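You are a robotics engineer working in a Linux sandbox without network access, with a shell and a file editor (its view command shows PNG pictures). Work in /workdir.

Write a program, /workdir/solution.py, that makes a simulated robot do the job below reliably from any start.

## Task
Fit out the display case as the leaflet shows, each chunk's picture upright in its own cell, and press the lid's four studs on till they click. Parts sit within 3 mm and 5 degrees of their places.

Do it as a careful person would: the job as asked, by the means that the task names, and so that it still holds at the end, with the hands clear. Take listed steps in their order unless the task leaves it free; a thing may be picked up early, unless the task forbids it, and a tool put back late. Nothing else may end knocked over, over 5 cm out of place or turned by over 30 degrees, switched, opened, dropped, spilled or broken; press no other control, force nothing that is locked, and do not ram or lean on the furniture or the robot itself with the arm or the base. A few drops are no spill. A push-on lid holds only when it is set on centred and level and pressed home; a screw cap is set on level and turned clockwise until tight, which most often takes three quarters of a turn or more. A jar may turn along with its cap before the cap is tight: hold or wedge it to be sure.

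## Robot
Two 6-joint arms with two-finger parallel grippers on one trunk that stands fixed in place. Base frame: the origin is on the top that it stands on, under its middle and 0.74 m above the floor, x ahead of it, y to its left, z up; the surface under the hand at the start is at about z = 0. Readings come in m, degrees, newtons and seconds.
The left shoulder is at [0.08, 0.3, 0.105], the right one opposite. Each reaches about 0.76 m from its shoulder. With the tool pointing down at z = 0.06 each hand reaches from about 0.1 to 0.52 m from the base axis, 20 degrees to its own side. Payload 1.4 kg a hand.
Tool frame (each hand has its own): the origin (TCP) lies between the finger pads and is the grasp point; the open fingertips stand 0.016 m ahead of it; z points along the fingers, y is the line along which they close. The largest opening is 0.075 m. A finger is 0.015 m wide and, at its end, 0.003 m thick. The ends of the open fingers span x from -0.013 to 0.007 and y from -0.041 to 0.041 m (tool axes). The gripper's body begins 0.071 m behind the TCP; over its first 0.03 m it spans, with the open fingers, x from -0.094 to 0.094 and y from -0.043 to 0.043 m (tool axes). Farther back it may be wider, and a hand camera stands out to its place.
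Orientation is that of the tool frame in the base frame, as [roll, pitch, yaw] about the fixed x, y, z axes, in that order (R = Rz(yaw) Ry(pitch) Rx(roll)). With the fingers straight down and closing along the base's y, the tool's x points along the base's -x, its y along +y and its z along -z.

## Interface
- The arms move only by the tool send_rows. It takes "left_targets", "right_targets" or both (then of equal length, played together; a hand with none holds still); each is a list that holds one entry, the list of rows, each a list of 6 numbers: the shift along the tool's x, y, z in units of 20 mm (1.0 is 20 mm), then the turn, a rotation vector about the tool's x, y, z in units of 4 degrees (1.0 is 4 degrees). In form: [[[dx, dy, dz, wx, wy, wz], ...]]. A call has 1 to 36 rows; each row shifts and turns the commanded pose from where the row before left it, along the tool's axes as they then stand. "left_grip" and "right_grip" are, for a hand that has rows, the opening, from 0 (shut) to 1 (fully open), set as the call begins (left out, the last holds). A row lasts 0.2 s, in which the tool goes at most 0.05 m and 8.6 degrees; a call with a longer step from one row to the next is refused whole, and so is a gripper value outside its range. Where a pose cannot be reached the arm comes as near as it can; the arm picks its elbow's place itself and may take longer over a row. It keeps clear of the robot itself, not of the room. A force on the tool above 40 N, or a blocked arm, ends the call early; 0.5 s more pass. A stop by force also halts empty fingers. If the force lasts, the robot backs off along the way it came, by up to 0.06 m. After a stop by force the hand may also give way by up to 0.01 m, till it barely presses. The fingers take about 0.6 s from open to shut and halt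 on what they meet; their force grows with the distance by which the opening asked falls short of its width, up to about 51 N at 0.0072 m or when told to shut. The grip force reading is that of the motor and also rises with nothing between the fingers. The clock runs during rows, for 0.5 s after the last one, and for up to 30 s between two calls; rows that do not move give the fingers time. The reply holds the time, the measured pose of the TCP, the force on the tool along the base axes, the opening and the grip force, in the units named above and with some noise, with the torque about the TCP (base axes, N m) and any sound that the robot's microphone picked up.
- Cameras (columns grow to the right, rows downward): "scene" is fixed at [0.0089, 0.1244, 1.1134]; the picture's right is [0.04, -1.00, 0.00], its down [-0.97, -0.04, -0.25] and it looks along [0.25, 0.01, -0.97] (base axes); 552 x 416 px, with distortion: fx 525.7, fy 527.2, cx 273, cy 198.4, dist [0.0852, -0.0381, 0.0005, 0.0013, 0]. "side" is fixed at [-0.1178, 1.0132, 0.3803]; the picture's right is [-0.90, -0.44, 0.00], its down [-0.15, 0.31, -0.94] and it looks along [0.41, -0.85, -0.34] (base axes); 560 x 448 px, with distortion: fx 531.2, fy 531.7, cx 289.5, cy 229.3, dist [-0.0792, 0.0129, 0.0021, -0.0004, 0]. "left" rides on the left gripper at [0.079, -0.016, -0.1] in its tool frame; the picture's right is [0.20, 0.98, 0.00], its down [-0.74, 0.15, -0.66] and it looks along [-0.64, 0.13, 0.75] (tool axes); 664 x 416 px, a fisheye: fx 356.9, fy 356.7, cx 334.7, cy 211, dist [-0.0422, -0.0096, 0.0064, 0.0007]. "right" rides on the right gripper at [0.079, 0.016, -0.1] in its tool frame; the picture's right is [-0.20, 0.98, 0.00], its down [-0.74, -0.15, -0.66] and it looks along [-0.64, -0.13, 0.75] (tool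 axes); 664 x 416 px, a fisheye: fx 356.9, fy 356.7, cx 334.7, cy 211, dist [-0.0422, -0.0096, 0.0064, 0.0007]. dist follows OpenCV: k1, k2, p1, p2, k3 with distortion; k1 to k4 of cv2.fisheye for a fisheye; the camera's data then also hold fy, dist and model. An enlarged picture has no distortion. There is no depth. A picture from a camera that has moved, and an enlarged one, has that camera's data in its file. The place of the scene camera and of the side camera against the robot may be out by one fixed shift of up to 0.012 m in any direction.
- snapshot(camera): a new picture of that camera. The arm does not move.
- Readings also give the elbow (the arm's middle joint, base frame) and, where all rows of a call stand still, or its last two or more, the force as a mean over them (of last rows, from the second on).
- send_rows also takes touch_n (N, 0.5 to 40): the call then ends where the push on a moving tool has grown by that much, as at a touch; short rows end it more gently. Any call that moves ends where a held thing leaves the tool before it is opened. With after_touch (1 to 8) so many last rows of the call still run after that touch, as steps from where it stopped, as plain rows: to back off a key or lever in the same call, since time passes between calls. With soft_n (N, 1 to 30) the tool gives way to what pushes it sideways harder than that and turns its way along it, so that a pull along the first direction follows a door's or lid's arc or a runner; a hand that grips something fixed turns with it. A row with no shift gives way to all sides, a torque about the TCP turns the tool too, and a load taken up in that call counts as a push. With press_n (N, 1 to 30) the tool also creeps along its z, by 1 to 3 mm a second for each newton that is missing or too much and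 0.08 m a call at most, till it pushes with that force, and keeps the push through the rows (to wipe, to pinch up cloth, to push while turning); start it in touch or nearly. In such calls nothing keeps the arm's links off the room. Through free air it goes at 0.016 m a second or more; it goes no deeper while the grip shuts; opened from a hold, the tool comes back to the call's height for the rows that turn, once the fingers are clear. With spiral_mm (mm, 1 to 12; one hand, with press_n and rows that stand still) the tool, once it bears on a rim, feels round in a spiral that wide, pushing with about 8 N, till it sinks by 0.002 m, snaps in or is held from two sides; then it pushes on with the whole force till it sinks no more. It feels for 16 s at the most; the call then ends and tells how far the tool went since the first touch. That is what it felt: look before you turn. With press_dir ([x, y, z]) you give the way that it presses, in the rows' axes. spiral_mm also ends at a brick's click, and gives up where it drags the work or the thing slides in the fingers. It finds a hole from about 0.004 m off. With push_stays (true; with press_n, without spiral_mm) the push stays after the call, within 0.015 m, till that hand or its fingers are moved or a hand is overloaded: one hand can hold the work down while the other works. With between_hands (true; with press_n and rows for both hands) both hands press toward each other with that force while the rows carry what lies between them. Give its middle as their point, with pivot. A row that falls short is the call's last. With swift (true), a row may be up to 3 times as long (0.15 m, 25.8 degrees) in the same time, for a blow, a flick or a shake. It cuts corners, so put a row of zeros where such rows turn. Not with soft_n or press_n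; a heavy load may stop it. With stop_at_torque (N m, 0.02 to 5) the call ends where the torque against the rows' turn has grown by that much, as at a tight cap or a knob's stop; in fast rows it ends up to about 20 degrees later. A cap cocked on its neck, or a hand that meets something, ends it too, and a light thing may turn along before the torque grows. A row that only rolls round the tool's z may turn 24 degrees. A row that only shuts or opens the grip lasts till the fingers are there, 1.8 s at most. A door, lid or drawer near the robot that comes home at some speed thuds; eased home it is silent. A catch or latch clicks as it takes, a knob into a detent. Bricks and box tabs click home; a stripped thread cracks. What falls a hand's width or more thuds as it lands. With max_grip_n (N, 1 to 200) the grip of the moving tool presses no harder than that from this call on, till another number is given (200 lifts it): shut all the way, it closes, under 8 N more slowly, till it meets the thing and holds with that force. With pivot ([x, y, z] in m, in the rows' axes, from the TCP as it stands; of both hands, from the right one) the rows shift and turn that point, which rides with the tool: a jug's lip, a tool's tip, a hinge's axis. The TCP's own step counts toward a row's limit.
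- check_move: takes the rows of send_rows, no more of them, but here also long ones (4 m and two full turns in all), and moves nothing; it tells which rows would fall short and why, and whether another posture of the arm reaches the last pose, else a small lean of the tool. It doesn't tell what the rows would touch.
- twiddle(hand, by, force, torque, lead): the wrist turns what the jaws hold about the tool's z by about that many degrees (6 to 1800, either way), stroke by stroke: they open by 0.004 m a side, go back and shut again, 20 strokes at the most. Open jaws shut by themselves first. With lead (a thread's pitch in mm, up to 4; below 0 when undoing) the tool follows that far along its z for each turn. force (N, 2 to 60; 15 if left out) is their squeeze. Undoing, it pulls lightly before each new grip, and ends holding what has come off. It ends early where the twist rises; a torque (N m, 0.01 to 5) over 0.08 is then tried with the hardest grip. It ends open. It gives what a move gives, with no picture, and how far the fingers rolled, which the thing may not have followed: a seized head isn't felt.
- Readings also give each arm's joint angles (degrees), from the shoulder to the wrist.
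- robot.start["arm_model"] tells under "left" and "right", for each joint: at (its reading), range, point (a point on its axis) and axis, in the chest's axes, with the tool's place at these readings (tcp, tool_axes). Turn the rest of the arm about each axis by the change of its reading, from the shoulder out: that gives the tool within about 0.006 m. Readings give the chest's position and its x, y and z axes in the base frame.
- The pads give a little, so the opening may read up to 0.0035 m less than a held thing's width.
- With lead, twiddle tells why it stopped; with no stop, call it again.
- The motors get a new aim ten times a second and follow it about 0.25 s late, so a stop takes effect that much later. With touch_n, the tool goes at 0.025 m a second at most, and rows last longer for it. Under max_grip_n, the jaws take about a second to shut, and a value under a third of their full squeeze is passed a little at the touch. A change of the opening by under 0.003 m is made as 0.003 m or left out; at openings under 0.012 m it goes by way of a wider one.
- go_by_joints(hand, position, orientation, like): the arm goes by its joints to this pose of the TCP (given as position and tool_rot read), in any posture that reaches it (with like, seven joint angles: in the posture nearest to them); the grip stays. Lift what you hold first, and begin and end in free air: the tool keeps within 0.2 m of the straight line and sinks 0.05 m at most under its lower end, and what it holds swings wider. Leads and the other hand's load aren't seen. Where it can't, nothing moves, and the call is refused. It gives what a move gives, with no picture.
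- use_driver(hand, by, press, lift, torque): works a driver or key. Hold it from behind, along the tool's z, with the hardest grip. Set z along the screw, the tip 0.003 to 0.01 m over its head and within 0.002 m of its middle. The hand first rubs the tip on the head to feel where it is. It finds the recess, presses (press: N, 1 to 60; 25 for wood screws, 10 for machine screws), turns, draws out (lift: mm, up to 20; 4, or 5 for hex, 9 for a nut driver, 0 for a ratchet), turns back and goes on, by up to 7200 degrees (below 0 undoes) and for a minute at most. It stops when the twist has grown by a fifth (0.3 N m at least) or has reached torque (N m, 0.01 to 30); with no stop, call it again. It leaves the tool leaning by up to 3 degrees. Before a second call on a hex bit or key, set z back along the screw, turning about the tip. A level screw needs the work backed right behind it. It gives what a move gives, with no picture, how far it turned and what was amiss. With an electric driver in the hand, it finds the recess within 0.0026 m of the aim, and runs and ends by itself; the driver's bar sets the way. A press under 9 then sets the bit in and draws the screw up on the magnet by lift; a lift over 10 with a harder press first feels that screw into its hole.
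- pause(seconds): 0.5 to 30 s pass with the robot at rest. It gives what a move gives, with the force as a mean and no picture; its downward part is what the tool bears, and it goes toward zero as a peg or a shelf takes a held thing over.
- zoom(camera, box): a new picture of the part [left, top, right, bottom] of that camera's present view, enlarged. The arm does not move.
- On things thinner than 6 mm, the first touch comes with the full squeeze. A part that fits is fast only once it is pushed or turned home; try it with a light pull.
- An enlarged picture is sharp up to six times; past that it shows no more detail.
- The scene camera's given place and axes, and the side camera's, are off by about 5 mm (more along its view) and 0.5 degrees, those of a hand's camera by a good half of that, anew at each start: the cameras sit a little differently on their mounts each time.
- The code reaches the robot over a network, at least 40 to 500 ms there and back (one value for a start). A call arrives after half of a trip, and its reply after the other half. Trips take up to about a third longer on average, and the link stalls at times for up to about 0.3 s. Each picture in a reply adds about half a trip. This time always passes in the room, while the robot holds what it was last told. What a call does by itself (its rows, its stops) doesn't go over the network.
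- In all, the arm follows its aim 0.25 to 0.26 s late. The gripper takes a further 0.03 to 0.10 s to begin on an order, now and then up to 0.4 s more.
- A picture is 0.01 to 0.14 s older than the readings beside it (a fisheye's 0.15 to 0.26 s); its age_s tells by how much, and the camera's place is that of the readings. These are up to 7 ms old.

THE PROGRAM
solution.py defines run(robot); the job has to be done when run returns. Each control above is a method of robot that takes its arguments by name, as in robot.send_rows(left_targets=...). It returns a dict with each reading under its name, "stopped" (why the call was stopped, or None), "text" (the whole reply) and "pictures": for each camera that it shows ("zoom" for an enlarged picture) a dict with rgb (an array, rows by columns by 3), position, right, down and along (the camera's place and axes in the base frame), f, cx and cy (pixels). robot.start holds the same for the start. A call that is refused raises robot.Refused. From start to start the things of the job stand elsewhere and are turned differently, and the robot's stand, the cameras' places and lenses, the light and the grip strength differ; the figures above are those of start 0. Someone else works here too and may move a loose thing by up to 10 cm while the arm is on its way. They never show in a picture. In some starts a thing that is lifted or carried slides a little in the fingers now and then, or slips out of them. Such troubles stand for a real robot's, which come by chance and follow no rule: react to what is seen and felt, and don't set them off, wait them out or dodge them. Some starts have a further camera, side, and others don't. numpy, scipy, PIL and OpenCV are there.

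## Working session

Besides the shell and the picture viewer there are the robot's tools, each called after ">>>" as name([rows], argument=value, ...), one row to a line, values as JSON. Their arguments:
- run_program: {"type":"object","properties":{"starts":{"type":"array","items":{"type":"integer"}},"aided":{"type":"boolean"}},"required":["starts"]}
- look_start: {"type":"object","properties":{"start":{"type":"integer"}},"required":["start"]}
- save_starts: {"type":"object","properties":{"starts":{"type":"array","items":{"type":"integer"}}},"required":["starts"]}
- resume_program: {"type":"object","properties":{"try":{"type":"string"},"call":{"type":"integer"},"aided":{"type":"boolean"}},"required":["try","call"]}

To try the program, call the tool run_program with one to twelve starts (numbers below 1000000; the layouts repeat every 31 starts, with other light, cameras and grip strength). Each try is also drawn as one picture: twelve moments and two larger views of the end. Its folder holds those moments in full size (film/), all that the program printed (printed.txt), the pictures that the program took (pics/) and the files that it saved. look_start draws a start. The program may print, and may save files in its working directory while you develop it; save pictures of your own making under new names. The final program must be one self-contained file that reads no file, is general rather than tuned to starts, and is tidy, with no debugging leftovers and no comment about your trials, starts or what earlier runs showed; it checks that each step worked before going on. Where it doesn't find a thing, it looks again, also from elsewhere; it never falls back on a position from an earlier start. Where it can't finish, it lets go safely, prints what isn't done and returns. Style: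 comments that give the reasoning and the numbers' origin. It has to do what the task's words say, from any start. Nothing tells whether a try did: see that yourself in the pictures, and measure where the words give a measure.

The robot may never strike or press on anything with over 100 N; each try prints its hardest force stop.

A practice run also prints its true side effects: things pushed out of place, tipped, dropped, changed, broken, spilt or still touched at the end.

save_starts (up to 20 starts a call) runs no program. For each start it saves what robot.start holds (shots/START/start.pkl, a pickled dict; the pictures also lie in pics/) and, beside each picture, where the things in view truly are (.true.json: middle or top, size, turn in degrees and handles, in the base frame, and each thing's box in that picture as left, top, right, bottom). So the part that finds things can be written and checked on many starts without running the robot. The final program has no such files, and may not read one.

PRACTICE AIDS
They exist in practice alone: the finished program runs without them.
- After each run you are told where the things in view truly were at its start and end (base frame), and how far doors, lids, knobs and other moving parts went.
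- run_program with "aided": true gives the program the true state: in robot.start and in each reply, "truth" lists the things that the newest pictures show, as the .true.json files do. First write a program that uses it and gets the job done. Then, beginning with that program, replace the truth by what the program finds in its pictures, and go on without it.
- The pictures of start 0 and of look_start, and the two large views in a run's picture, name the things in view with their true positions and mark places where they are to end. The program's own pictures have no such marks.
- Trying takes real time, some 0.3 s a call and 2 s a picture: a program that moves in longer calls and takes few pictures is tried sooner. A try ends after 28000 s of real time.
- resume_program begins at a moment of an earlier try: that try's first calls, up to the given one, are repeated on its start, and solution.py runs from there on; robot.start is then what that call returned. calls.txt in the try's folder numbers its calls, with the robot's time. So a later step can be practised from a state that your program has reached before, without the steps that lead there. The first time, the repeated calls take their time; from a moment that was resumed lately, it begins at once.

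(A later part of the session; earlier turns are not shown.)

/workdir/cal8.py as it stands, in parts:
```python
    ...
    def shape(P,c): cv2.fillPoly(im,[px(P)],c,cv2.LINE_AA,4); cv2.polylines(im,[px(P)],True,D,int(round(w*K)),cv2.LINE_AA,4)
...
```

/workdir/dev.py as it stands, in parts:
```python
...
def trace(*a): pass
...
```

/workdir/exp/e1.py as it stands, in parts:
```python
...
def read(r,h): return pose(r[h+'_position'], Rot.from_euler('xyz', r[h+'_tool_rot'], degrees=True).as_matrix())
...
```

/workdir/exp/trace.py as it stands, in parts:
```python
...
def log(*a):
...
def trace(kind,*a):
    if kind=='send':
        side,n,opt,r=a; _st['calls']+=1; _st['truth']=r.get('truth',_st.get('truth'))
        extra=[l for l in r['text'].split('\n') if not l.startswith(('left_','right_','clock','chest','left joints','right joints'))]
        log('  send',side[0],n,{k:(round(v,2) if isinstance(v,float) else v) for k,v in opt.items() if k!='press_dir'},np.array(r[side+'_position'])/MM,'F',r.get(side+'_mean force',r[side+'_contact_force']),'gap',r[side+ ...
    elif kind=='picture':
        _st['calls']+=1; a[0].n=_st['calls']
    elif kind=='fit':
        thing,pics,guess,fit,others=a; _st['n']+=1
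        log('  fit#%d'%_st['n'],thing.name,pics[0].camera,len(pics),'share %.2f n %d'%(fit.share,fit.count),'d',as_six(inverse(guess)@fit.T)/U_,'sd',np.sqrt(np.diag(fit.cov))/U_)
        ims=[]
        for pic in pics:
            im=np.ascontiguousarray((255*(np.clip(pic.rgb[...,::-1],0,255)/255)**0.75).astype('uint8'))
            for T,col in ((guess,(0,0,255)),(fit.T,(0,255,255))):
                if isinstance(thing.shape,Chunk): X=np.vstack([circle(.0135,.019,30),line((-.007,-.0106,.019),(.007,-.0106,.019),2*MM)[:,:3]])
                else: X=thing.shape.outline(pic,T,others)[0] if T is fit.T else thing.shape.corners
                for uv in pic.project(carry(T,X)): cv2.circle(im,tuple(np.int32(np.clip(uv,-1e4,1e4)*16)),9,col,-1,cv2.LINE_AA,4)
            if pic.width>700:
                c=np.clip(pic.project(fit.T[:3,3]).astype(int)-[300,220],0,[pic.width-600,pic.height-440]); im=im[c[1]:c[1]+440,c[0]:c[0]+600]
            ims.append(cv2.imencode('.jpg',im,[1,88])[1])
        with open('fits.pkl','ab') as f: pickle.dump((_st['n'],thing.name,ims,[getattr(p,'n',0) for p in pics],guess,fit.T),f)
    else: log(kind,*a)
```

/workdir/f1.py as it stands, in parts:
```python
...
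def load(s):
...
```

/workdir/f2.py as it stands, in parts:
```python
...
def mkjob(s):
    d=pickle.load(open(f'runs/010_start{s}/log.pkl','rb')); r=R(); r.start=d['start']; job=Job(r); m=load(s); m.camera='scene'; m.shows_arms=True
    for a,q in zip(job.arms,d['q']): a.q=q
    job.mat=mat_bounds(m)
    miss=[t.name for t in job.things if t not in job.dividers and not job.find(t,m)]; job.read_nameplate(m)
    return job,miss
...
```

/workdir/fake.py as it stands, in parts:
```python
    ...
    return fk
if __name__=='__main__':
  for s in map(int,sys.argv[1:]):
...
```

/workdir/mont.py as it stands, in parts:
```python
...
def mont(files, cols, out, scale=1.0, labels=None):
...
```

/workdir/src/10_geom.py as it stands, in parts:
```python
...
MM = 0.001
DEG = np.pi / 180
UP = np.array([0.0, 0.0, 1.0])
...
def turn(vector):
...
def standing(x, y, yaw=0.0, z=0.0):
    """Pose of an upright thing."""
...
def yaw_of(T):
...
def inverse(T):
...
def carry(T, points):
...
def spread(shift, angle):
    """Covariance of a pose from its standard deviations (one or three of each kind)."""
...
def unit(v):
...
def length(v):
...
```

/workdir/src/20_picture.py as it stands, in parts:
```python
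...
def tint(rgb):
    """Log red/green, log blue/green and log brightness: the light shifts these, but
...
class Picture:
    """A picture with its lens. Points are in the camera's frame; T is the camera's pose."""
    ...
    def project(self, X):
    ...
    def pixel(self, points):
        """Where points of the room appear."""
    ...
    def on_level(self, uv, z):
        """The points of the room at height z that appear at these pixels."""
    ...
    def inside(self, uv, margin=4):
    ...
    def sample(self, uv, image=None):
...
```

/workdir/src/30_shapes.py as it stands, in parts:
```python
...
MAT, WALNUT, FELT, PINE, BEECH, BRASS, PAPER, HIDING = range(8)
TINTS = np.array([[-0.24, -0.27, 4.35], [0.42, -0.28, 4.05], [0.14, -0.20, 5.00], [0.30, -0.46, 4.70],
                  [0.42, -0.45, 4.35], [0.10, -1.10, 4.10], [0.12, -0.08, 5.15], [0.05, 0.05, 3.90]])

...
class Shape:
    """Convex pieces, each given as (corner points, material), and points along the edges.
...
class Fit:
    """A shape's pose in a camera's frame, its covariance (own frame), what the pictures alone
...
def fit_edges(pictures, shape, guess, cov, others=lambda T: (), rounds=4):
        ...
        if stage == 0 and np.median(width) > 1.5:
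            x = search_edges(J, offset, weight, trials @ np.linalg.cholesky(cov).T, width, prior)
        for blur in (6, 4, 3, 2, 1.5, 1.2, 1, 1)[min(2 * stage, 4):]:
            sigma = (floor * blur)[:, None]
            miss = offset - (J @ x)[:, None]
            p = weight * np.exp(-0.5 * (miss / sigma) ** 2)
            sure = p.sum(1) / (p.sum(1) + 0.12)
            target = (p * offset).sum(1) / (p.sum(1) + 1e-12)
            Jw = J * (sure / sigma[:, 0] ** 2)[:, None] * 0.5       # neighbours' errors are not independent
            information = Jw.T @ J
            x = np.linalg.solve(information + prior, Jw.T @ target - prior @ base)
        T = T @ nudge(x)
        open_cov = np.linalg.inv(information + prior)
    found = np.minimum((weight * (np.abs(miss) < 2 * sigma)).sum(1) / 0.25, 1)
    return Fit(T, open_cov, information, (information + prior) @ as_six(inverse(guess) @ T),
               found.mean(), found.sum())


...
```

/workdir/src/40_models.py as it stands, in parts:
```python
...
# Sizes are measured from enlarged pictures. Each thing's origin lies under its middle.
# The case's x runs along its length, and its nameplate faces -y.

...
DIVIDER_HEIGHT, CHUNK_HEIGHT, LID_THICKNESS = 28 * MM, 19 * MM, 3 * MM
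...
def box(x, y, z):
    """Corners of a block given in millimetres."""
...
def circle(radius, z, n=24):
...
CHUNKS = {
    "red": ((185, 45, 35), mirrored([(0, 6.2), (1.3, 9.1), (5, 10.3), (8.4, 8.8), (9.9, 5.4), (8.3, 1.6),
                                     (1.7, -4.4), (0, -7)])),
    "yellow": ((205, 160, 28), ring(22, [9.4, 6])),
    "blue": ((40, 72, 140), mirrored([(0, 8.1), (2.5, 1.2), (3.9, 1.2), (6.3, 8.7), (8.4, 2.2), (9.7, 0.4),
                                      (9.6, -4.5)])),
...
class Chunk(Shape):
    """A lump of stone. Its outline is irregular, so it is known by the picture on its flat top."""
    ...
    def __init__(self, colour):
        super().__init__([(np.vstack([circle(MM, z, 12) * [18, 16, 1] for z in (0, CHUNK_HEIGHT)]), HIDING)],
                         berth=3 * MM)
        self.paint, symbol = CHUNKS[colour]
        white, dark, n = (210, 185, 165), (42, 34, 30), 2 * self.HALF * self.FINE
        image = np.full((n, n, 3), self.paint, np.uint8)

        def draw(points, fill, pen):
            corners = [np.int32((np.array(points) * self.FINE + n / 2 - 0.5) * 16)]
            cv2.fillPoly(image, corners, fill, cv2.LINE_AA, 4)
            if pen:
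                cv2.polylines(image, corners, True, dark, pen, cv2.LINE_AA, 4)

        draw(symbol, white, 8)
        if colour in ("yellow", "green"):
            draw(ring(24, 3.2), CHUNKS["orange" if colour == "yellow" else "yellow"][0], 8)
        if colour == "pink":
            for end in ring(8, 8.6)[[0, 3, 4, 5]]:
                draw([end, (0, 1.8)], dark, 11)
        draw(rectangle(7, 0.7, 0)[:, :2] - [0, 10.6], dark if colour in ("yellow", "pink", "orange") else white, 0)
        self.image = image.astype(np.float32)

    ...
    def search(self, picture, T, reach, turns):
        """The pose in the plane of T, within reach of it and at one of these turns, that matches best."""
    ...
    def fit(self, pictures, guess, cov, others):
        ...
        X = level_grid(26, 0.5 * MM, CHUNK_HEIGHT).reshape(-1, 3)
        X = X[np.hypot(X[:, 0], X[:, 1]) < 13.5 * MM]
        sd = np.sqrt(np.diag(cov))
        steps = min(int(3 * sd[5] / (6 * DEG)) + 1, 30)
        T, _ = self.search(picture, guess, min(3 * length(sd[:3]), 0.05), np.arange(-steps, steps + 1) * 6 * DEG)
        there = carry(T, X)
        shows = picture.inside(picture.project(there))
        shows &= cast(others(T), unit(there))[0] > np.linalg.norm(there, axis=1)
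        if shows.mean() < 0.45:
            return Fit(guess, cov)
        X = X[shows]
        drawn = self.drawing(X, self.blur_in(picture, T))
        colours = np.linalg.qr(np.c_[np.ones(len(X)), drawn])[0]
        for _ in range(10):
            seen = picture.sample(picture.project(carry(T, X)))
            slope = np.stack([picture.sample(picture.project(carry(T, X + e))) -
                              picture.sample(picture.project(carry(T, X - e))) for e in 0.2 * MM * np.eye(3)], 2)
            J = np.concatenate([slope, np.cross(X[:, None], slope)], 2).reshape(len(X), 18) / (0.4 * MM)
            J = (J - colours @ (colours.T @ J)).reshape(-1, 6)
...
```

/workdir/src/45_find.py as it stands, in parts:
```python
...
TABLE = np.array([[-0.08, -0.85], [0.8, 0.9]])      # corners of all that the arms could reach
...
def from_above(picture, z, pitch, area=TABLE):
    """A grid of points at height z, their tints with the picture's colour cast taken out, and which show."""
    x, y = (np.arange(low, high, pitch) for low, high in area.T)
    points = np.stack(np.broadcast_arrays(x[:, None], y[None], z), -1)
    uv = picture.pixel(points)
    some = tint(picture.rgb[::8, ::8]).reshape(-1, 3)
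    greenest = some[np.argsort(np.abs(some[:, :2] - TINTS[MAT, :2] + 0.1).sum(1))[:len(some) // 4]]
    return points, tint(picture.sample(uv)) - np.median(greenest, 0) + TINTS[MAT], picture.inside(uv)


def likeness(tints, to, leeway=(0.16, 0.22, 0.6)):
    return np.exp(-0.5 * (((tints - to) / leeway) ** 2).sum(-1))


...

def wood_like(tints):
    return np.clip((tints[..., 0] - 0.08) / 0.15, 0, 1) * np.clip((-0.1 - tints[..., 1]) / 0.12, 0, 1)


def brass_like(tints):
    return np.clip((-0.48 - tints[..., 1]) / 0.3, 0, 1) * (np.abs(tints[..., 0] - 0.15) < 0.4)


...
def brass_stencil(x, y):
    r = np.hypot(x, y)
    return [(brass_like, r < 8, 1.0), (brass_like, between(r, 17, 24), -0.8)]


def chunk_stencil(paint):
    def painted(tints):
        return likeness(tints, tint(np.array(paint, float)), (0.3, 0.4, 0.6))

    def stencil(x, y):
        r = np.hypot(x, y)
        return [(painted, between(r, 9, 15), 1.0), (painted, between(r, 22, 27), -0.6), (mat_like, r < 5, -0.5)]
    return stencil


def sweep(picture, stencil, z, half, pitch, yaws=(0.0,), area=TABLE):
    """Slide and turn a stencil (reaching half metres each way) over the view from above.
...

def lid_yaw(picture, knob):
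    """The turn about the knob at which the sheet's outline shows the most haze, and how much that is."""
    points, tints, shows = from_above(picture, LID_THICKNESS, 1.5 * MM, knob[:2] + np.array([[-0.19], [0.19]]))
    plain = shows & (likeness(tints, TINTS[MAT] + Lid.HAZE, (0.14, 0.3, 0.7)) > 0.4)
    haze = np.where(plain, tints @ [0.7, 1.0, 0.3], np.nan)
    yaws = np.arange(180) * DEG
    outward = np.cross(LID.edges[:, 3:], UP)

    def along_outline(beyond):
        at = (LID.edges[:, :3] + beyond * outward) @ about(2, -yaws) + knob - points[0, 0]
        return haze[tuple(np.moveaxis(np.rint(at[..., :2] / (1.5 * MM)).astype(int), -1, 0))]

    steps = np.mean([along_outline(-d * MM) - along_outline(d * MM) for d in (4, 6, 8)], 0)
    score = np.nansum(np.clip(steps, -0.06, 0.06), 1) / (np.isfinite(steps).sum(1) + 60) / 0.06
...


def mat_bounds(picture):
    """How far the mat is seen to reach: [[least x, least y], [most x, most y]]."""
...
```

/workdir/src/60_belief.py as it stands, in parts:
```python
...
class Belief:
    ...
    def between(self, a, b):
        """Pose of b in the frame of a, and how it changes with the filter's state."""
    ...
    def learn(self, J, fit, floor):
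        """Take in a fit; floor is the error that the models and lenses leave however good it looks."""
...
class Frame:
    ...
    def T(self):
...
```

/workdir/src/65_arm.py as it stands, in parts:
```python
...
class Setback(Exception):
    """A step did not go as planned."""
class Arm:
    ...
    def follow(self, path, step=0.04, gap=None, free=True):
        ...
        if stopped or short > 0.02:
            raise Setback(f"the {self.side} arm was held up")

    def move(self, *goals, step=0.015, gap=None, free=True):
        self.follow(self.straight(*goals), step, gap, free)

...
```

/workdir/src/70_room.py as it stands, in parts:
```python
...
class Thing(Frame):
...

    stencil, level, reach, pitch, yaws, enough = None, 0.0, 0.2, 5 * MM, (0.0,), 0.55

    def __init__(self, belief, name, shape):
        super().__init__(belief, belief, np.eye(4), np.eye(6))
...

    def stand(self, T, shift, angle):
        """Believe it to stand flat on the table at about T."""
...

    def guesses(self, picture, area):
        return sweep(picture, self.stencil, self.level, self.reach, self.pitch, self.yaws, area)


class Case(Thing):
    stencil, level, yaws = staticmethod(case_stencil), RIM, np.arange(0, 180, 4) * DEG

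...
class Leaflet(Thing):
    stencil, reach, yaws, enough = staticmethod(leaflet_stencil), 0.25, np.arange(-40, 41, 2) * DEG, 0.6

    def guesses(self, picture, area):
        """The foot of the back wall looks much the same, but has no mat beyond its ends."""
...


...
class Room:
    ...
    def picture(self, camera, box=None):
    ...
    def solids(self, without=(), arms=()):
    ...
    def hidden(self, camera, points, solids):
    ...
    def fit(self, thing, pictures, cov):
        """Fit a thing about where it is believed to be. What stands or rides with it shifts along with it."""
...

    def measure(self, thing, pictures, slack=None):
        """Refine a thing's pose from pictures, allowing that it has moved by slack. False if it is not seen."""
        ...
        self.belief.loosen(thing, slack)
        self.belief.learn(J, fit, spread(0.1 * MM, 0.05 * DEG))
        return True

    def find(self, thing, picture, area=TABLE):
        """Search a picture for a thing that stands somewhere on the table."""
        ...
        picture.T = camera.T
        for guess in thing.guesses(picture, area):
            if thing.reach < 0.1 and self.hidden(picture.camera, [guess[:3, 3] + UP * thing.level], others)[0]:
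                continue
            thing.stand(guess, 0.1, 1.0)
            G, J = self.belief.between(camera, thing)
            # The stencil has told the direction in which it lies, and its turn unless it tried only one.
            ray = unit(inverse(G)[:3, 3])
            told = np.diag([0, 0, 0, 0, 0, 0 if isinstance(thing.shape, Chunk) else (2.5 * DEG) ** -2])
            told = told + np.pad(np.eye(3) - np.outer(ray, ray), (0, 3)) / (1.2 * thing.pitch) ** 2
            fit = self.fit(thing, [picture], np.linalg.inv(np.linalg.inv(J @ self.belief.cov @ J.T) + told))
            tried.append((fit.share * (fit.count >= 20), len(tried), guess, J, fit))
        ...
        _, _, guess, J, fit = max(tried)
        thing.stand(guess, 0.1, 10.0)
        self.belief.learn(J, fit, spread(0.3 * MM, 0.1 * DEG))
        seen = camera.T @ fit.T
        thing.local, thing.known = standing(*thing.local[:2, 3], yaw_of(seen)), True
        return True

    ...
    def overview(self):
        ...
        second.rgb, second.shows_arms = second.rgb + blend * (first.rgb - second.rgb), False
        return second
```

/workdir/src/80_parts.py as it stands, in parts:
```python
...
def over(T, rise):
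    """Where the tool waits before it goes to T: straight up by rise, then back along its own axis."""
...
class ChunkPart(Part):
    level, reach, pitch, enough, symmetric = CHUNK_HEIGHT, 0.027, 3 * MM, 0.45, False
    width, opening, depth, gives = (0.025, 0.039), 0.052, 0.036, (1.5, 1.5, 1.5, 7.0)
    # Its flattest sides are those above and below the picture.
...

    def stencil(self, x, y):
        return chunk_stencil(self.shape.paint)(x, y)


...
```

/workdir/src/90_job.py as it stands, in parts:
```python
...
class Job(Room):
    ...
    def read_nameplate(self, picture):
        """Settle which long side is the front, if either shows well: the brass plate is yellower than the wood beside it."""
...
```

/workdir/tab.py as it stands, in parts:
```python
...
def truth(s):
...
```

View /workdir/v/a.png

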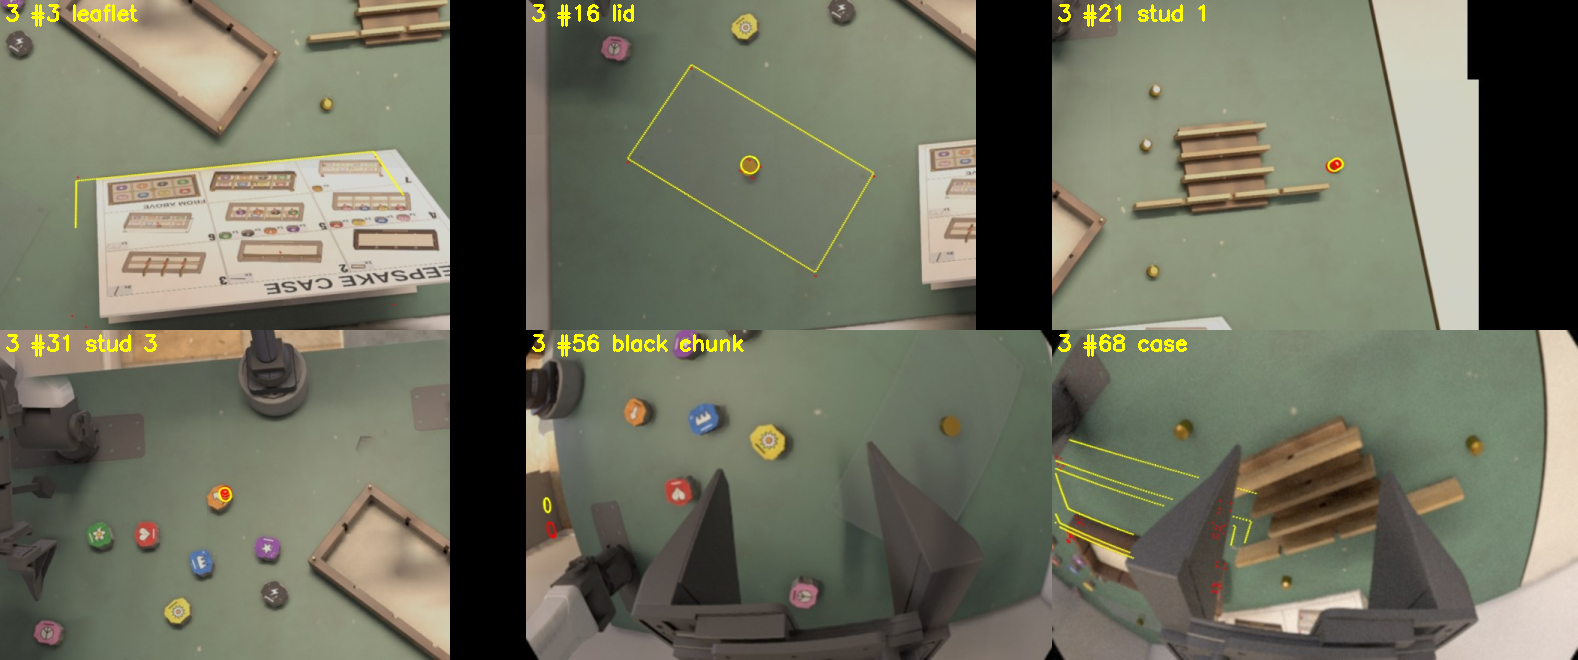

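```bash
cd /workdir && cat > ed.py <<'E'
def sub(p,*pairs):
    p='/workdir/src/'+p if '/' not in p else p
    import glob; p=glob.glob(p+'*')[0]; s=open(p).read()
    for a,b in zip(pairs[::2],pairs[1::2]):
        assert s.count(a)==1,(s.count(a),a)
        s=s.replace(a,b)
    open(p,'w').write(s)
E
python - <<'E'
from ed import sub
sub('65','''            raise Setback(f"the {self.side} arm was held up")

    def grip''','''            raise Setback(f"the {self.side} arm was held up")
        self.command = self.reading

    def grip''')
sub('30','''            Jw = J * (sure / sigma[:, 0] ** 2)[:, None] * 0.5       # neighbours' errors are not independent
''','''            Jw = J * (sure / sigma[:, 0] ** 2)[:, None] * min(0.5, 30 / len(J))     # neighbours share their errors
''','[0.10, -1.10, 4.10]','[0.10, -0.80, 4.20]')
sub('45','''    return points, tint(picture.sample(uv)) - np.median(greenest, 0) + TINTS[MAT], picture.inside(uv)
''','''    tints, shows = tint(picture.sample(uv)) - np.median(greenest, 0), picture.inside(uv)
    # The light also changes from place to place; the mat round about tells how.
    weight = likeness(tints, 0, (0.07, 0.1, 0.6)) * shows
    sums = cv2.blur(np.dstack([tints * weight[..., None], weight]), (int(0.15 / pitch),) * 2)
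    return points, tints - sums[..., :3] / (sums[..., 3:] + 0.03) + TINTS[MAT], shows
''','''def likeness(tints, to, leeway=(0.16, 0.22, 0.6)):''','''def likeness(tints, to, leeway):''',
'''def wood_like''','''def not_mat(tints):
    return 1 - likeness(tints, TINTS[MAT], (0.11, 0.17, 0.9))


def wood_like''',
'''    return np.clip((-0.48 - tints[..., 1]) / 0.3, 0, 1) * (np.abs(tints[..., 0] - 0.15) < 0.4)''',
'''    return np.clip((-0.38 - tints[..., 1]) / 0.25, 0, 1) * (np.abs(tints[..., 0] - 0.15) < 0.35)''',
'''    return [(brass_like, r < 8, 1.0), (brass_like, between(r, 17, 24), -0.8)]


def chunk_stencil(paint):
    def painted(tints):
        return likeness(tints, tint(np.array(paint, float)), (0.3, 0.4, 0.6))

    def stencil(x, y):
        r = np.hypot(x, y)
        return [(painted, between(r, 9, 15), 1.0), (painted, between(r, 22, 27), -0.6), (mat_like, r < 5, -0.5)]
    return stencil
''','''    around = between(r, 16, 22)
    return [(brass_like, r < 9, 0.6), (not_mat, r < 7, 0.4), (brass_like, around, -0.5), (not_mat, around, -0.4)]


def chunk_stencil(x, y):
    r = np.hypot(x, y)
    return [(not_mat, r < 15, 1.0), (mat_like, r < 6, -0.3), (not_mat, between(r, 22, 27), -0.8)]
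''')
sub('80','''    level, reach, pitch, enough, symmetric = CHUNK_HEIGHT, 0.027, 3 * MM, 0.45, False
''','''    stencil, level, reach, pitch, enough, symmetric = staticmethod(chunk_stencil), 0.013, 0.027, 3 * MM, 0.45, False
''','''    def stencil(self, x, y):
        return chunk_stencil(self.shape.paint)(x, y)
''','''    def guesses(self, picture, area):
        """Lumps of the right size, those first whose top looks most like this chunk's."""
        matches = [self.shape.search(picture, inverse(picture.T) @ lump, 0.01, np.arange(0, 360, 10) * DEG)
                   for lump in super().guesses(picture, area)[:30]]
        return [picture.T @ T for T, score in sorted(matches, key=lambda match: -match[1]) if score > 0.55]
''')
sub('40','''        if shows.mean() < 0.45:
            return Fit(guess, cov)
''','''        pixels = len(np.unique(picture.project(there[shows]).round(), axis=0))
        if shows.mean() < 0.45 or pixels < 150:     # with less, too many things look alike
            return Fit(guess, cov)
''')
sub('70','''            # The stencil has told the direction in which it lies, and its turn unless it tried only one.
            ray = unit(inverse(G)[:3, 3])
            told = np.diag([0, 0, 0, 0, 0, 0 if isinstance(thing.shape, Chunk) else (2.5 * DEG) ** -2])
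            told = told + np.pad(np.eye(3) - np.outer(ray, ray), (0, 3)) / (1.2 * thing.pitch) ** 2
''','''            ray = unit(inverse(G)[:3, 3])       # the guess tells the direction in which it lies, and its turn
            told = np.pad(np.eye(3) - np.outer(ray, ray), (0, 3)) / (thing.vague * thing.pitch) ** 2
            told[5, 5] = (3 * DEG) ** -2
''','''        thing.stand(guess, 0.1, 10.0)
        self.belief.learn(J, fit, spread(0.3 * MM, 0.1 * DEG))
        seen = camera.T @ fit.T
        thing.local, thing.known = standing(*thing.local[:2, 3], yaw_of(seen)), True
''','''        thing.stand(guess, 0.1, 1.0)
        self.belief.learn(J, fit, self.doubt(thing, fit, picture))
        thing.known = True
''','''        self.belief.learn(J, fit, spread(0.1 * MM, 0.05 * DEG))
        return True
''','''        self.belief.learn(J, fit, self.doubt(thing, fit, pictures[-1]))
        return True
''','''    def measure(self''','''    def doubt(self, thing, fit, picture):
        """The error that a fit has however good it looks. Blur and my sizes misplace an edge a little,
        which in a small thing makes a large error of distance and tilt."""
        eye = inverse(fit.T)[:3, 3] - thing.shape.middle
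        share = (0.2 * MM + 0.5 * length(eye) / picture.focal[0]) / (1.2 * thing.shape.radius)
        return spread(0.1 * MM, share * np.array([2, 2, 0.5])) + np.pad(np.outer(eye, eye) * share ** 2, (0, 3))

    def measure(self''',
'''    stencil, level, reach, pitch, yaws, enough = None, 0.0, 0.2, 5 * MM, (0.0,), 0.55
''','''    stencil, level, reach, pitch, yaws, enough = None, 0.0, 0.2, 5 * MM, (0.0,), 0.55
    vague = 1.2         # how far off the stencil's best place may be, in pitches
''','''    stencil, reach, yaws, enough = staticmethod(leaflet_stencil), 0.25, np.arange(-40, 41, 2) * DEG, 0.6
''','''    stencil, reach, yaws, enough, vague = staticmethod(leaflet_stencil), 0.25, np.arange(-40, 41, 2) * DEG, 0.7, 4
''','''        for guess in thing.guesses(picture, area):
''','''        for guess in thing.guesses(picture, area):
            if ((guess[:2, 3] < self.mat[0] - 0.03) | (guess[:2, 3] > self.mat[1] + 0.03)).any():
                continue
''','''        return second
''','''        trace("overview", self, second)
        return second
''')
sub('exp/trace.py','''    elif kind=='picture':''','''    elif kind=='overview':
        job,m=a; d=dict(m.__dict__); d['rgb']=np.clip(m.rgb,0,255).astype('uint8')
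        pickle.dump({'start':job.robot.start,'q':[x.q for x in job.arms],'mos':d,'mat':job.mat},open('over.pkl','wb'))
    elif kind=='picture':''')
E
cat > f3.py <<'E'
from f1 import *
import dev,os
class R: pass
FL=[]
def tr(kind,*a):
    if kind=='fit': FL.append('%s %.2f'%(a[0].name[:3],a[3].share))
    elif kind=='nameplate': FL.append('NP %.2f'%a[2])
def mkjob(s):
    dev.trace=tr
    f=sorted(glob.glob(f'runs/*_start{s}/over.pkl')); r=R()
    if f:
        d=pickle.load(open(f[-1],'rb')); m=Picture.__new__(Picture); m.__dict__=d['mos']; m.rgb=m.rgb.astype('float32')
    else:
        d=pickle.load(open(f'runs/010_start{s}/log.pkl','rb')); m=load(s); m.camera='scene'; m.shows_arms=True
    r.start=d['start']; job=Job(r)
    for a,q in zip(job.arms,d['q']): a.q=q
    job.mat=mat_bounds(m); job.m=m
    miss=[t.name for t in job.things if t not in job.dividers and not job.find(t,m)]; job.read_nameplate(m)
    return job,miss
def one(s):
    t0=time.time(); FL.clear(); job,miss=mkjob(s); T=truth(s%31) if s<31 else job.robot.start['truth']
    E=np.array([(t.T[:2,3]-x['centre'][:2])/MM for t in job.chunks+[job.case,job.lid] if t.known for x in T if x['name'].split()[0 if 'chunk' in t.name else -1]==t.name.split()[0]])
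    return f'{s} {time.time()-t0:.0f}s miss {miss} err {E.mean(0).round()} +-{np.abs(E-E.mean(0)).max():.0f} '+' '.join(f for f in FL if float(f.split()[1])<.7 or f[:3]=='stu')
if __name__=='__main__':
    from multiprocessing import Pool
    cv2.setNumThreads(1)
    for l in Pool(2).imap(one,map(int,sys.argv[1:])): print(l)
E
OMP_NUM_THREADS=1 python f3.py 0 2 4 6 12 16 19 20 22 24 25 29
```

```text
0 27s miss ['red chunk', 'stud 4'] err [-6. -4.] +-2 red 0.34 red 0.22 red 0.00 stu 0.91 stu 0.85 stu 0.91 stu 0.01 stu 0.01 stu 0.02 stu 0.03
2 29s miss ['leaflet', 'red chunk', 'yellow chunk', 'blue chunk', 'pink chunk', 'stud 3', 'stud 4'] err [ 4. 10.] +-1 lea 0.02 lea 0.49 lea 0.07 lea 0.08 rac 0.16 red 0.37 red 0.19 blu 0.22 blu 0.23 blu 0.18 blu 0.16 pin 0.22 stu 0.41 stu 0.91 stu 0.44 stu 0.33 stu 0.29 stu 0.65 stu 0.41 stu 0.33 stu 0.27 stu 0.48 stu 0.41 stu 0.33 stu 0.27 stu 0.48
4 29s miss ['red chunk', 'yellow chunk', 'blue chunk', 'pink chunk', 'green chunk', 'orange chunk', 'lid'] err [6. 3.] +-2 rac 0.53 rac 0.37 rac 0.12 rac 0.14 red 0.26 blu 0.18 pur 0.56 pur 0.21 pur 0.20 pur 0.19 stu 1.00 stu 1.00 stu 1.00 stu 1.00 NP 0.02
6 25s miss ['red chunk', 'yellow chunk', 'pink chunk', 'orange chunk'] err [-5.  6.] +-3 stu 1.00 stu 0.98 stu 1.00 stu 0.82
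12 27s miss ['stud 4'] err [-14.   5.] +-1 lea 0.65 pin 0.62 stu 0.89 stu 0.76 stu 0.60 stu 0.88 stu 0.60 stu 0.27 stu 0.26 stu 0.00
16 26s miss ['red chunk', 'yellow chunk', 'pink chunk', 'green chunk', 'purple chunk', 'stud 3', 'stud 4'] err [32. 17.] +-135 red 0.33 red 0.32 bla 0.54 bla 0.55 stu 0.94 stu 0.98 stu 0.00 stu 0.02 stu 0.03 stu 0.02 stu 0.00 stu 0.02 stu 0.03 stu 0.02
19 25s miss ['rack', 'red chunk', 'yellow chunk', 'blue chunk', 'pink chunk', 'green chunk', 'orange chunk', 'purple chunk'] err [-8.  2.] +-7 rac 0.42 rac 0.45 rac 0.13 rac 0.12 blu 0.29 blu 0.35 blu 0.23 blu 0.18 pur 0.29 pur 0.27 pur 0.25 stu 1.00 stu 0.76 stu 0.86 stu 0.86 NP 0.57
20 25s miss ['red chunk', 'pink chunk', 'green chunk'] err [-2. -2.] +-2 red 0.38 red 0.21 gre 0.20 stu 0.70 stu 0.95 stu 0.70 stu 0.85 stu 0.71 stu 0.89 stu 0.71 stu 0.15 stu 0.15 stu 0.15
22 25s miss ['green chunk', 'purple chunk'] err [ 4. 18.] +-143 bla 0.55 pur 0.25 stu 1.00 stu 0.97 stu 1.00 stu 0.62 stu 0.18 stu 0.18 stu 0.18
24 25s miss ['blue chunk', 'orange chunk', 'purple chunk'] err [-6. 20.] +-122 blu 0.25 blu 0.19 bla 0.57 stu 1.00 stu 0.82 stu 1.00 stu 0.83 NP 0.04
25 25s miss ['red chunk', 'blue chunk', 'pink chunk', 'green chunk', 'purple chunk'] err [-7. -6.] +-1 red 0.30 red 0.16 blu 0.24 pur 0.35 pur 0.19 stu 1.00 stu 1.00 stu 1.00 stu 0.97
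29 26s miss ['rack', 'stud 1', 'stud 2', 'stud 3', 'stud 4'] err [ 0. -0.] +-2 rac 0.22 rac 0.13 rac 0.19 rac 0.14 pin 0.69 stu 0.16 stu 0.10 stu 0.04 stu 0.00 stu 0.16 stu 0.10 stu 0.04 stu 0.00 stu 0.16 stu 0.10 stu 0.04 stu 0.00 stu 0.16 stu 0.10 stu 0.04 stu 0.00 NP 0.42
```

```bash
cd /workdir && cat > f4.py <<'E'
from f3 import *
def pic(s):
    job,miss=mkjob(s); m=job.m; m.T=job.cameras['scene'].T
    im=np.ascontiguousarray((255*(np.clip(m.rgb[...,::-1],0,255)/255)**0.75).astype('uint8'))
    for t in job.things:
        if t.known:
            uv=m.pixel(t.T[:3,3]+UP*.01).astype(int); cv2.circle(im,tuple(uv),26,(0,255,255),2); cv2.putText(im,t.name[:3],tuple(uv+[26,0]),0,.9,(0,255,255),2)
    return cv2.resize(im,(760,570),interpolation=cv2.INTER_AREA)
if __name__=='__main__':
    from multiprocessing import Pool
    cv2.setNumThreads(1); S=list(map(int,sys.argv[1:]))
    mont(Pool(2).map(pic,S),2,'v/a.png',1,list(map(str,S)))
E
export OMP_NUM_THREADS=1; python f4.py 16 25 4 29
```

```text
(no output)
```

View /workdir/v/a.png

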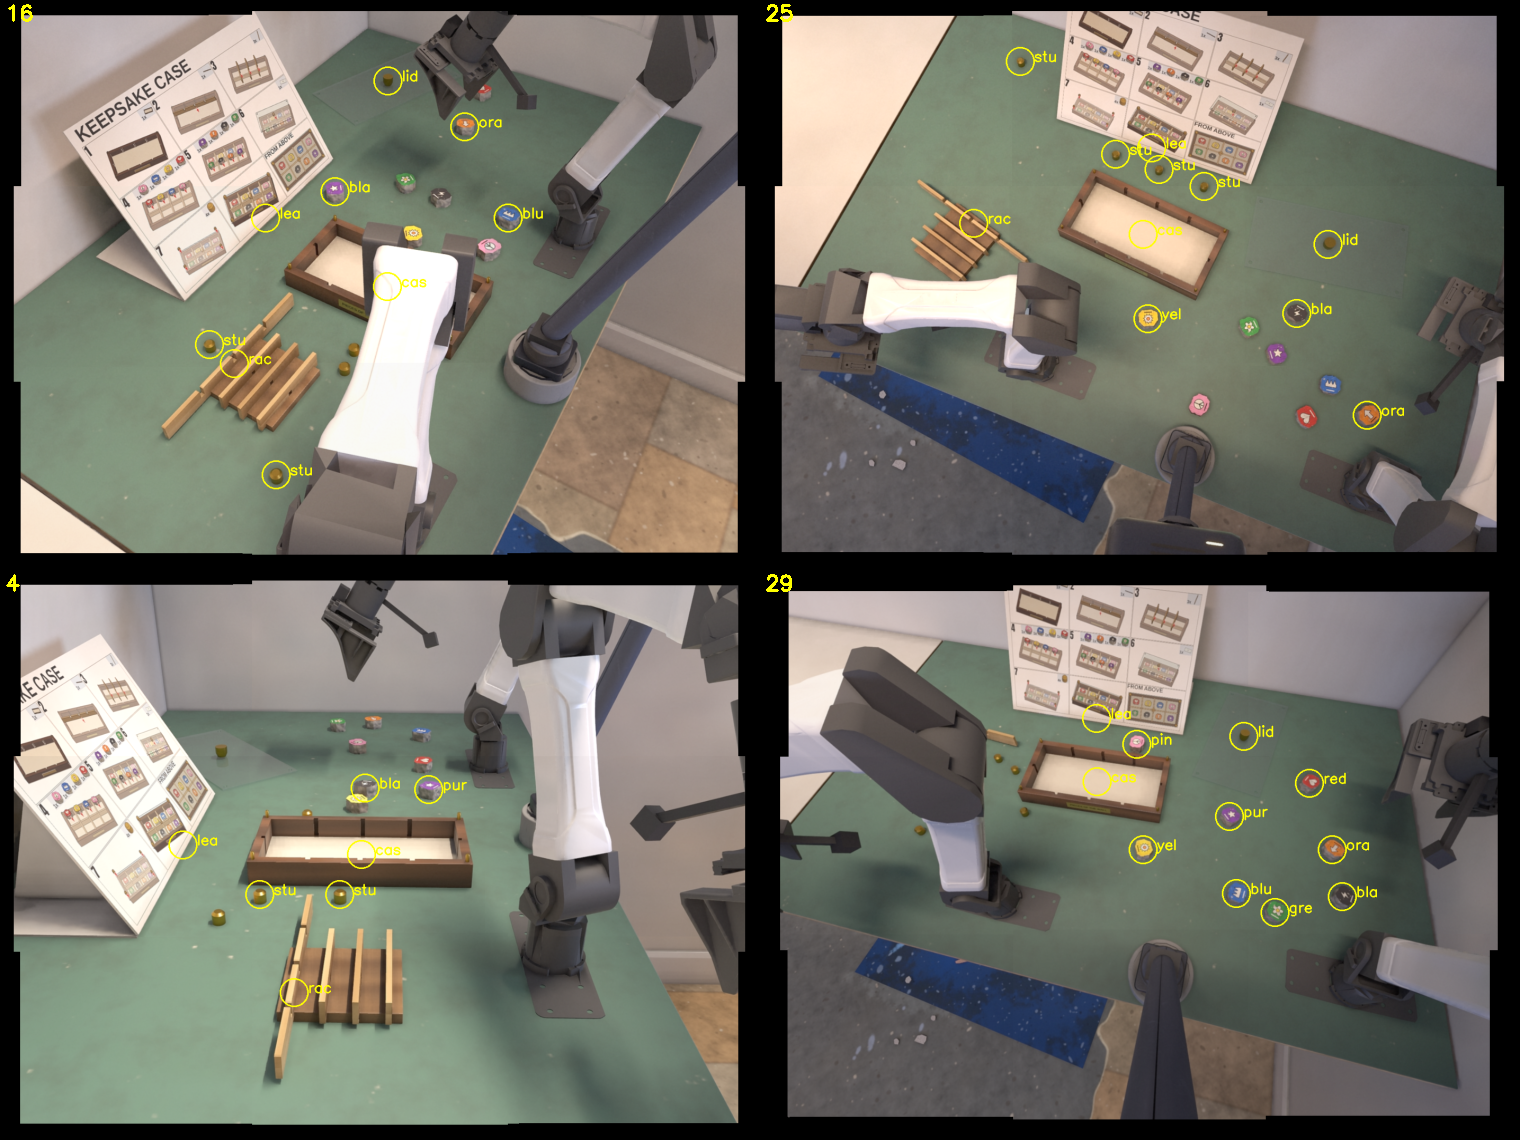

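```bash
cd /workdir && cat > g1.py <<'E'
from f3 import *
for s in (25,16):
    m=load(s); T=truth(s)
    L=sweep(m,chunk_stencil,.013,.027,.003); print(len(L))
    for n in CHUNKS:
        t=[x for x in T if x['name'].startswith(n)]
        if not t: continue
        d=[length(l[:2,3]-t[0]['centre'][:2]) for l in L]; k=np.argmin(d)
        print(n,k,round(d[k]/MM),np.array([Chunk(c).search(m,inverse(m.T)@L[k],.01,np.arange(0,360,10)*DEG)[1] for c in CHUNKS]).round(2))
    p,t,sh=from_above(m,.013,.003); cv2.imwrite(f'v/b{s}.png',cv2.resize((not_mat(t)*sh*255).astype('uint8')[::-1,::-1],None,fx=1.3,fy=1.3))
mont([cv2.imread(f'v/b{s}.png') for s in (25,16)],2,'v/a.png',1,['',''])
E
python g1.py
```

```text
80
red 2 11 [0.94 0.19 0.43 0.23 0.45 0.5  0.68 0.5 ]
yellow 3 8 [0.28 0.88 0.62 0.35 0.39 0.36 0.39 0.42]
blue 5 11 [0.38 0.3  0.95 0.23 0.49 0.56 0.31 0.55]
pink 6 9 [0.35 0.3  0.48 0.86 0.55 0.43 0.37 0.34]
green 9 10 [0.38 0.16 0.52 0.35 0.93 0.4  0.3  0.44]
black 4 11 [0.49 0.2  0.49 0.33 0.4  0.92 0.5  0.74]
orange 0 13 [0.65 0.37 0.49 0.22 0.36 0.46 0.92 0.41]
purple 1 12 [0.53 0.24 0.55 0.2  0.51 0.79 0.45 0.93]
80
red 30 37 [0.47 0.19 0.41 0.23 0.4  0.35 0.42 0.32]
yellow 20 43 [0.26 0.78 0.65 0.31 0.39 0.36 0.35 0.45]
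blue 13 23 [0.45 0.27 0.42 0.32 0.47 0.42 0.32 0.45]
pink 33 19 [0.38 0.28 0.5  0.66 0.51 0.4  0.36 0.34]
green 10 23 [0.51 0.14 0.49 0.42 0.61 0.46 0.4  0.39]
black 6 45 [0.51 0.17 0.49 0.33 0.42 0.95 0.54 0.78]
orange 8 33 [0.53 0.27 0.39 0.3  0.3  0.43 0.59 0.37]
purple 5 27 [0.56 0.28 0.56 0.23 0.52 0.79 0.47 0.93]
```

View /workdir/v/a.png

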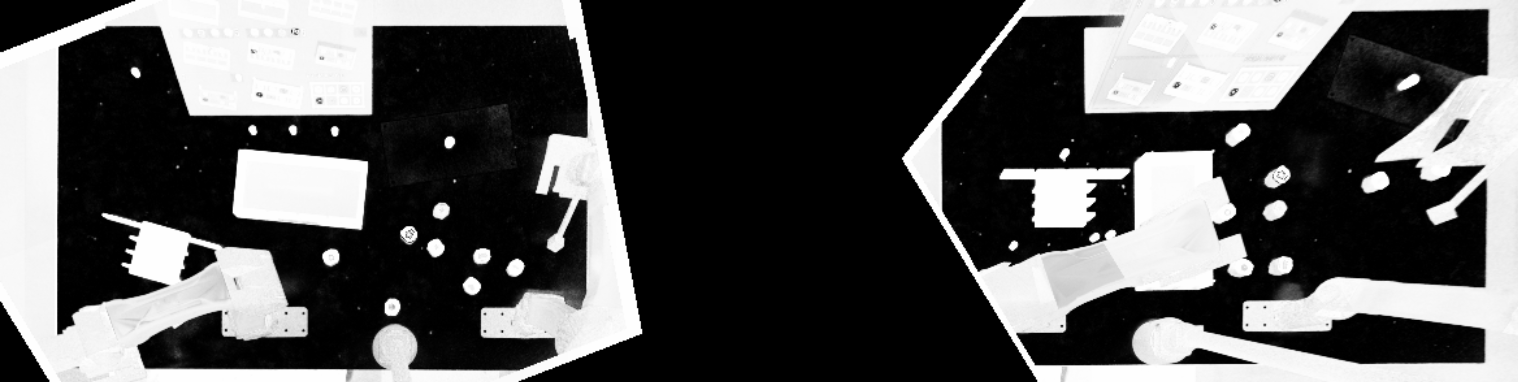

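```bash
cd /workdir && python - <<'E'
from ed import sub
sub('80','''staticmethod(chunk_stencil), 0.013, 0.027, 3 * MM, 0.45, False''','''None, 0.01, 0.027, 3 * MM, 0.45, False''',
'''    stencil, level, reach, pitch, enough, symmetric = None, ''','''    level, reach, pitch, enough, symmetric = ''',
'''        """Lumps of the right size, those first whose top looks most like this chunk's."""
        matches = [self.shape.search(picture, inverse(picture.T) @ lump, 0.01, np.arange(0, 360, 10) * DEG)
                   for lump in super().guesses(picture, area)[:30]]
        return [picture.T @ T for T, score in sorted(matches, key=lambda match: -match[1]) if score > 0.55]
''','''        return [standing(*picture.on_level(uv, CHUNK_HEIGHT)[:2], yaw)
                for _, colour, uv, yaw in chunks_in(picture, *area.ravel()) if colour == self.shape.colour]
''')
sub('40','''        self.paint, symbol = CHUNKS[colour]
''','''        self.colour, (paint, symbol) = colour, CHUNKS[colour]
''','self.paint, np.uint8','paint, np.uint8')
sub('45','''def lid_yaw''','''@functools.lru_cache(2)
def chunks_in(picture, *area):
    """For each lump of the right size, the best first: how well which chunk's picture matches, where and at what turn."""
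    chunks, found = [Chunk(colour) for colour in CHUNKS], []
    for lump in sweep(picture, chunk_stencil, CHUNK_HEIGHT / 2, 0.027, 3 * MM, area=np.reshape(area, (2, 2)))[:40]:
        matches = [chunk.search(picture, inverse(picture.T) @ lump, 0.013, np.arange(0, 360, 12) * DEG) for chunk in chunks]
        k = np.argmax([score for _, score in matches])
        T, score = matches[k]
        if score > 0.65:
            found.append((score, chunks[k].colour, picture.project(carry(T, CHUNK_HEIGHT * UP)), yaw_of(picture.T @ T)))
    return sorted(found, key=lambda one: -one[0])


def lid_yaw''')
E
python f3.py 25 16 4 22
```

```text
25 25s miss ['red chunk', 'blue chunk', 'pink chunk', 'green chunk', 'purple chunk'] err [-7. -6.] +-2 stu 1.00 stu 1.00 stu 1.00 stu 0.97
16 28s miss ['red chunk', 'yellow chunk', 'pink chunk', 'green chunk', 'black chunk', 'stud 3', 'stud 4'] err [-1.  0.] +-1 stu 0.94 stu 0.98 stu 0.01 stu 0.00 stu 0.03 stu 0.02 stu 0.01 stu 0.00 stu 0.03 stu 0.02
4 27s miss ['red chunk', 'yellow chunk', 'blue chunk', 'pink chunk', 'green chunk', 'black chunk', 'orange chunk', 'purple chunk', 'lid'] err [5. 3.] +-0 rac 0.53 rac 0.37 rac 0.12 rac 0.14 bla 0.44 stu 1.00 stu 1.00 stu 1.00 stu 1.00 NP 0.02
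22 22s miss ['green chunk', 'black chunk'] err [ 4. -2.] +-1 stu 1.00 stu 0.97 stu 1.00 stu 0.67 stu 0.18 stu 0.18 stu 0.18
```

```bash
cd /workdir && cat > g1.py <<'E'
from f3 import *
job,miss=mkjob(25); m=job.m; print(job.mat, [a.q/DEG for a in job.arms])
for c in job.chunks:
    for g in c.guesses(m,TABLE):
        print(c.name,g[:2,3],[bool(job.hidden('scene',[g[:3,3]+UP*.01],[s])[0]) for s in job.solids([c],job.arms)])
E
python g1.py
```

```text
[[-0.048 -0.454]
 [ 0.748  0.774]] [array([110.1367, -19.7444, 111.9917,  61.153 ,   0.6164,   0.0328]), array([ -4.9312, -19.6242, 111.7425,  61.4817,  -0.0584,  -0.1175])]
red chunk [ 0.1331 -0.1824] [False, False, True, False, False, False, False, False, False, False, False, False, False, False, False, False, False, False]
yellow chunk [0.1998 0.1396] [False, False, False, False, False, False, False, False, False, False, False, False, False, False, False, False, False]
blue chunk [ 0.2022 -0.2058] [False, False, True, False, False, False, False, False, False, False, False, False, False, False, False, False, False, False]
blue chunk [0.2454 0.4752] [False, False, False, False, False, True, False, False, False, False, False, False, False, False, False, False, False, False]
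blue chunk [0.1798 0.6053] [False, False, False, False, False, True, False, False, False, False, False, False, False, False, False, False, False, False]
blue chunk [0.2724 0.5784] [False, False, False, False, False, True, False, False, False, False, False, False, False, False, False, False, False, False]
pink chunk [ 0.0857 -0.0006] [False, False, True, False, False, False, False, False, False, False, False, False, False, False, False, False, False, False]
green chunk [ 0.2518 -0.039 ] [False, False, True, False, False, False, False, False, False, False, False, False, False, False, False, False, False, False]
black chunk [ 0.308  -0.1126] [False, False, False, False, False, False, False, False, False, False, False, False, False, False, False, False, False]
black chunk [-0.078   0.3882] [False, False, False, False, False, False, False, False, False, False, False, False, False, False, False, False, False]
black chunk [-0.0702  0.163 ] [False, False, False, False, False, False, False, False, False, False, False, False, False, False, False, False, False]
orange chunk [ 0.1752 -0.2818] [False, False, False, False, False, False, False, False, False, False, False, False, False, False, False, False, False]
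purple chunk [ 0.2211 -0.0997] [False, False, True, False, False, False, False, False, False, False, False, False, False, False, False, False, False, False]
```

```bash
cd /workdir && python - <<'E'
from ed import sub
sub('70','''FIXTURES += [(Shape([(np.vstack([circle(0.052, z, 12) for z in (0, 0.06)]), HIDING),
                     (box((-250, 35), (-32, 32), (0, 800)), HIDING)]), np.eye(4))]
''','''FIXTURES += [(Shape([(np.vstack([circle(0.052, z, 12) for z in (0, 0.06)]), HIDING)]), np.eye(4))]
MAST = Shape([(box((-250, 35), (-32, 32), (0, 800)), HIDING)]), np.eye(4)       # it leans back within this
''','''        for shape, place in self.solids(without, [other''','''        for shape, place in [MAST] + self.solids(without, [other''')
E
python f3.py 0 2 4 6 12 16 19 20 22 24 25 29
```

```text
0 28s miss ['red chunk', 'stud 4'] err [-6. -4.] +-3 stu 0.91 stu 0.85 stu 0.91 stu 0.01 stu 0.02 stu 0.03 stu 0.01
2 29s miss ['leaflet', 'red chunk', 'yellow chunk', 'blue chunk', 'pink chunk', 'stud 3', 'stud 4'] err [ 4. 10.] +-1 lea 0.02 lea 0.49 lea 0.07 lea 0.08 rac 0.16 stu 0.41 stu 0.89 stu 0.44 stu 0.33 stu 0.27 stu 0.65 stu 0.41 stu 0.35 stu 0.29 stu 0.48 stu 0.41 stu 0.35 stu 0.29 stu 0.48
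4 29s miss ['red chunk', 'yellow chunk', 'blue chunk', 'pink chunk', 'green chunk', 'black chunk', 'orange chunk', 'purple chunk', 'lid'] err [5. 3.] +-0 rac 0.53 rac 0.37 rac 0.12 rac 0.14 bla 0.44 stu 1.00 stu 1.00 stu 1.00 stu 1.00 NP 0.02
6 27s miss ['red chunk'] err [-4.  6.] +-4 stu 1.00 stu 0.98 stu 1.00 stu 0.82
12 25s miss ['stud 4'] err [-14.   5.] +-1 lea 0.65 pin 0.62 stu 0.91 stu 0.76 stu 0.60 stu 0.86 stu 0.60 stu 0.27 stu 0.26 stu 0.00
16 27s miss ['red chunk', 'yellow chunk', 'pink chunk', 'green chunk', 'black chunk', 'stud 3', 'stud 4'] err [-1.  0.] +-1 stu 0.94 stu 0.98 stu 0.01 stu 0.00 stu 0.03 stu 0.02 stu 0.01 stu 0.00 stu 0.03 stu 0.02
19 25s miss ['rack', 'red chunk', 'yellow chunk', 'blue chunk', 'pink chunk', 'green chunk', 'black chunk', 'orange chunk'] err [-8.  4.] +-5 rac 0.42 rac 0.45 rac 0.13 rac 0.12 blu 0.30 blu 0.28 blu 0.35 bla 0.31 bla 0.30 pur 0.50 stu 1.00 stu 0.76 stu 0.86 stu 0.86 NP 0.57
20 27s miss ['red chunk', 'pink chunk', 'green chunk'] err [-2. -2.] +-2 stu 0.71 stu 0.95 stu 0.70 stu 0.85 stu 0.70 stu 0.89 stu 0.71 stu 0.15 stu 0.15 stu 0.15
22 24s miss ['green chunk', 'black chunk'] err [ 4. -2.] +-1 stu 1.00 stu 0.97 stu 1.00 stu 0.67 stu 0.18 stu 0.18 stu 0.18
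24 24s miss ['blue chunk', 'black chunk', 'orange chunk'] err [ 1. -1.] +-2 stu 1.00 stu 0.82 stu 1.00 stu 0.83 NP 0.04
25 27s miss [] err [-8. -6.] +-1 stu 1.00 stu 1.00 stu 0.97 stu 1.00
29 27s miss ['rack', 'stud 1', 'stud 2', 'stud 3', 'stud 4'] err [ 0. -0.] +-2 rac 0.22 rac 0.13 rac 0.19 rac 0.14 pin 0.69 stu 0.16 stu 0.10 stu 0.04 stu 0.00 stu 0.16 stu 0.10 stu 0.04 stu 0.00 stu 0.16 stu 0.10 stu 0.04 stu 0.00 stu 0.16 stu 0.10 stu 0.04 stu 0.00 NP 0.42
```

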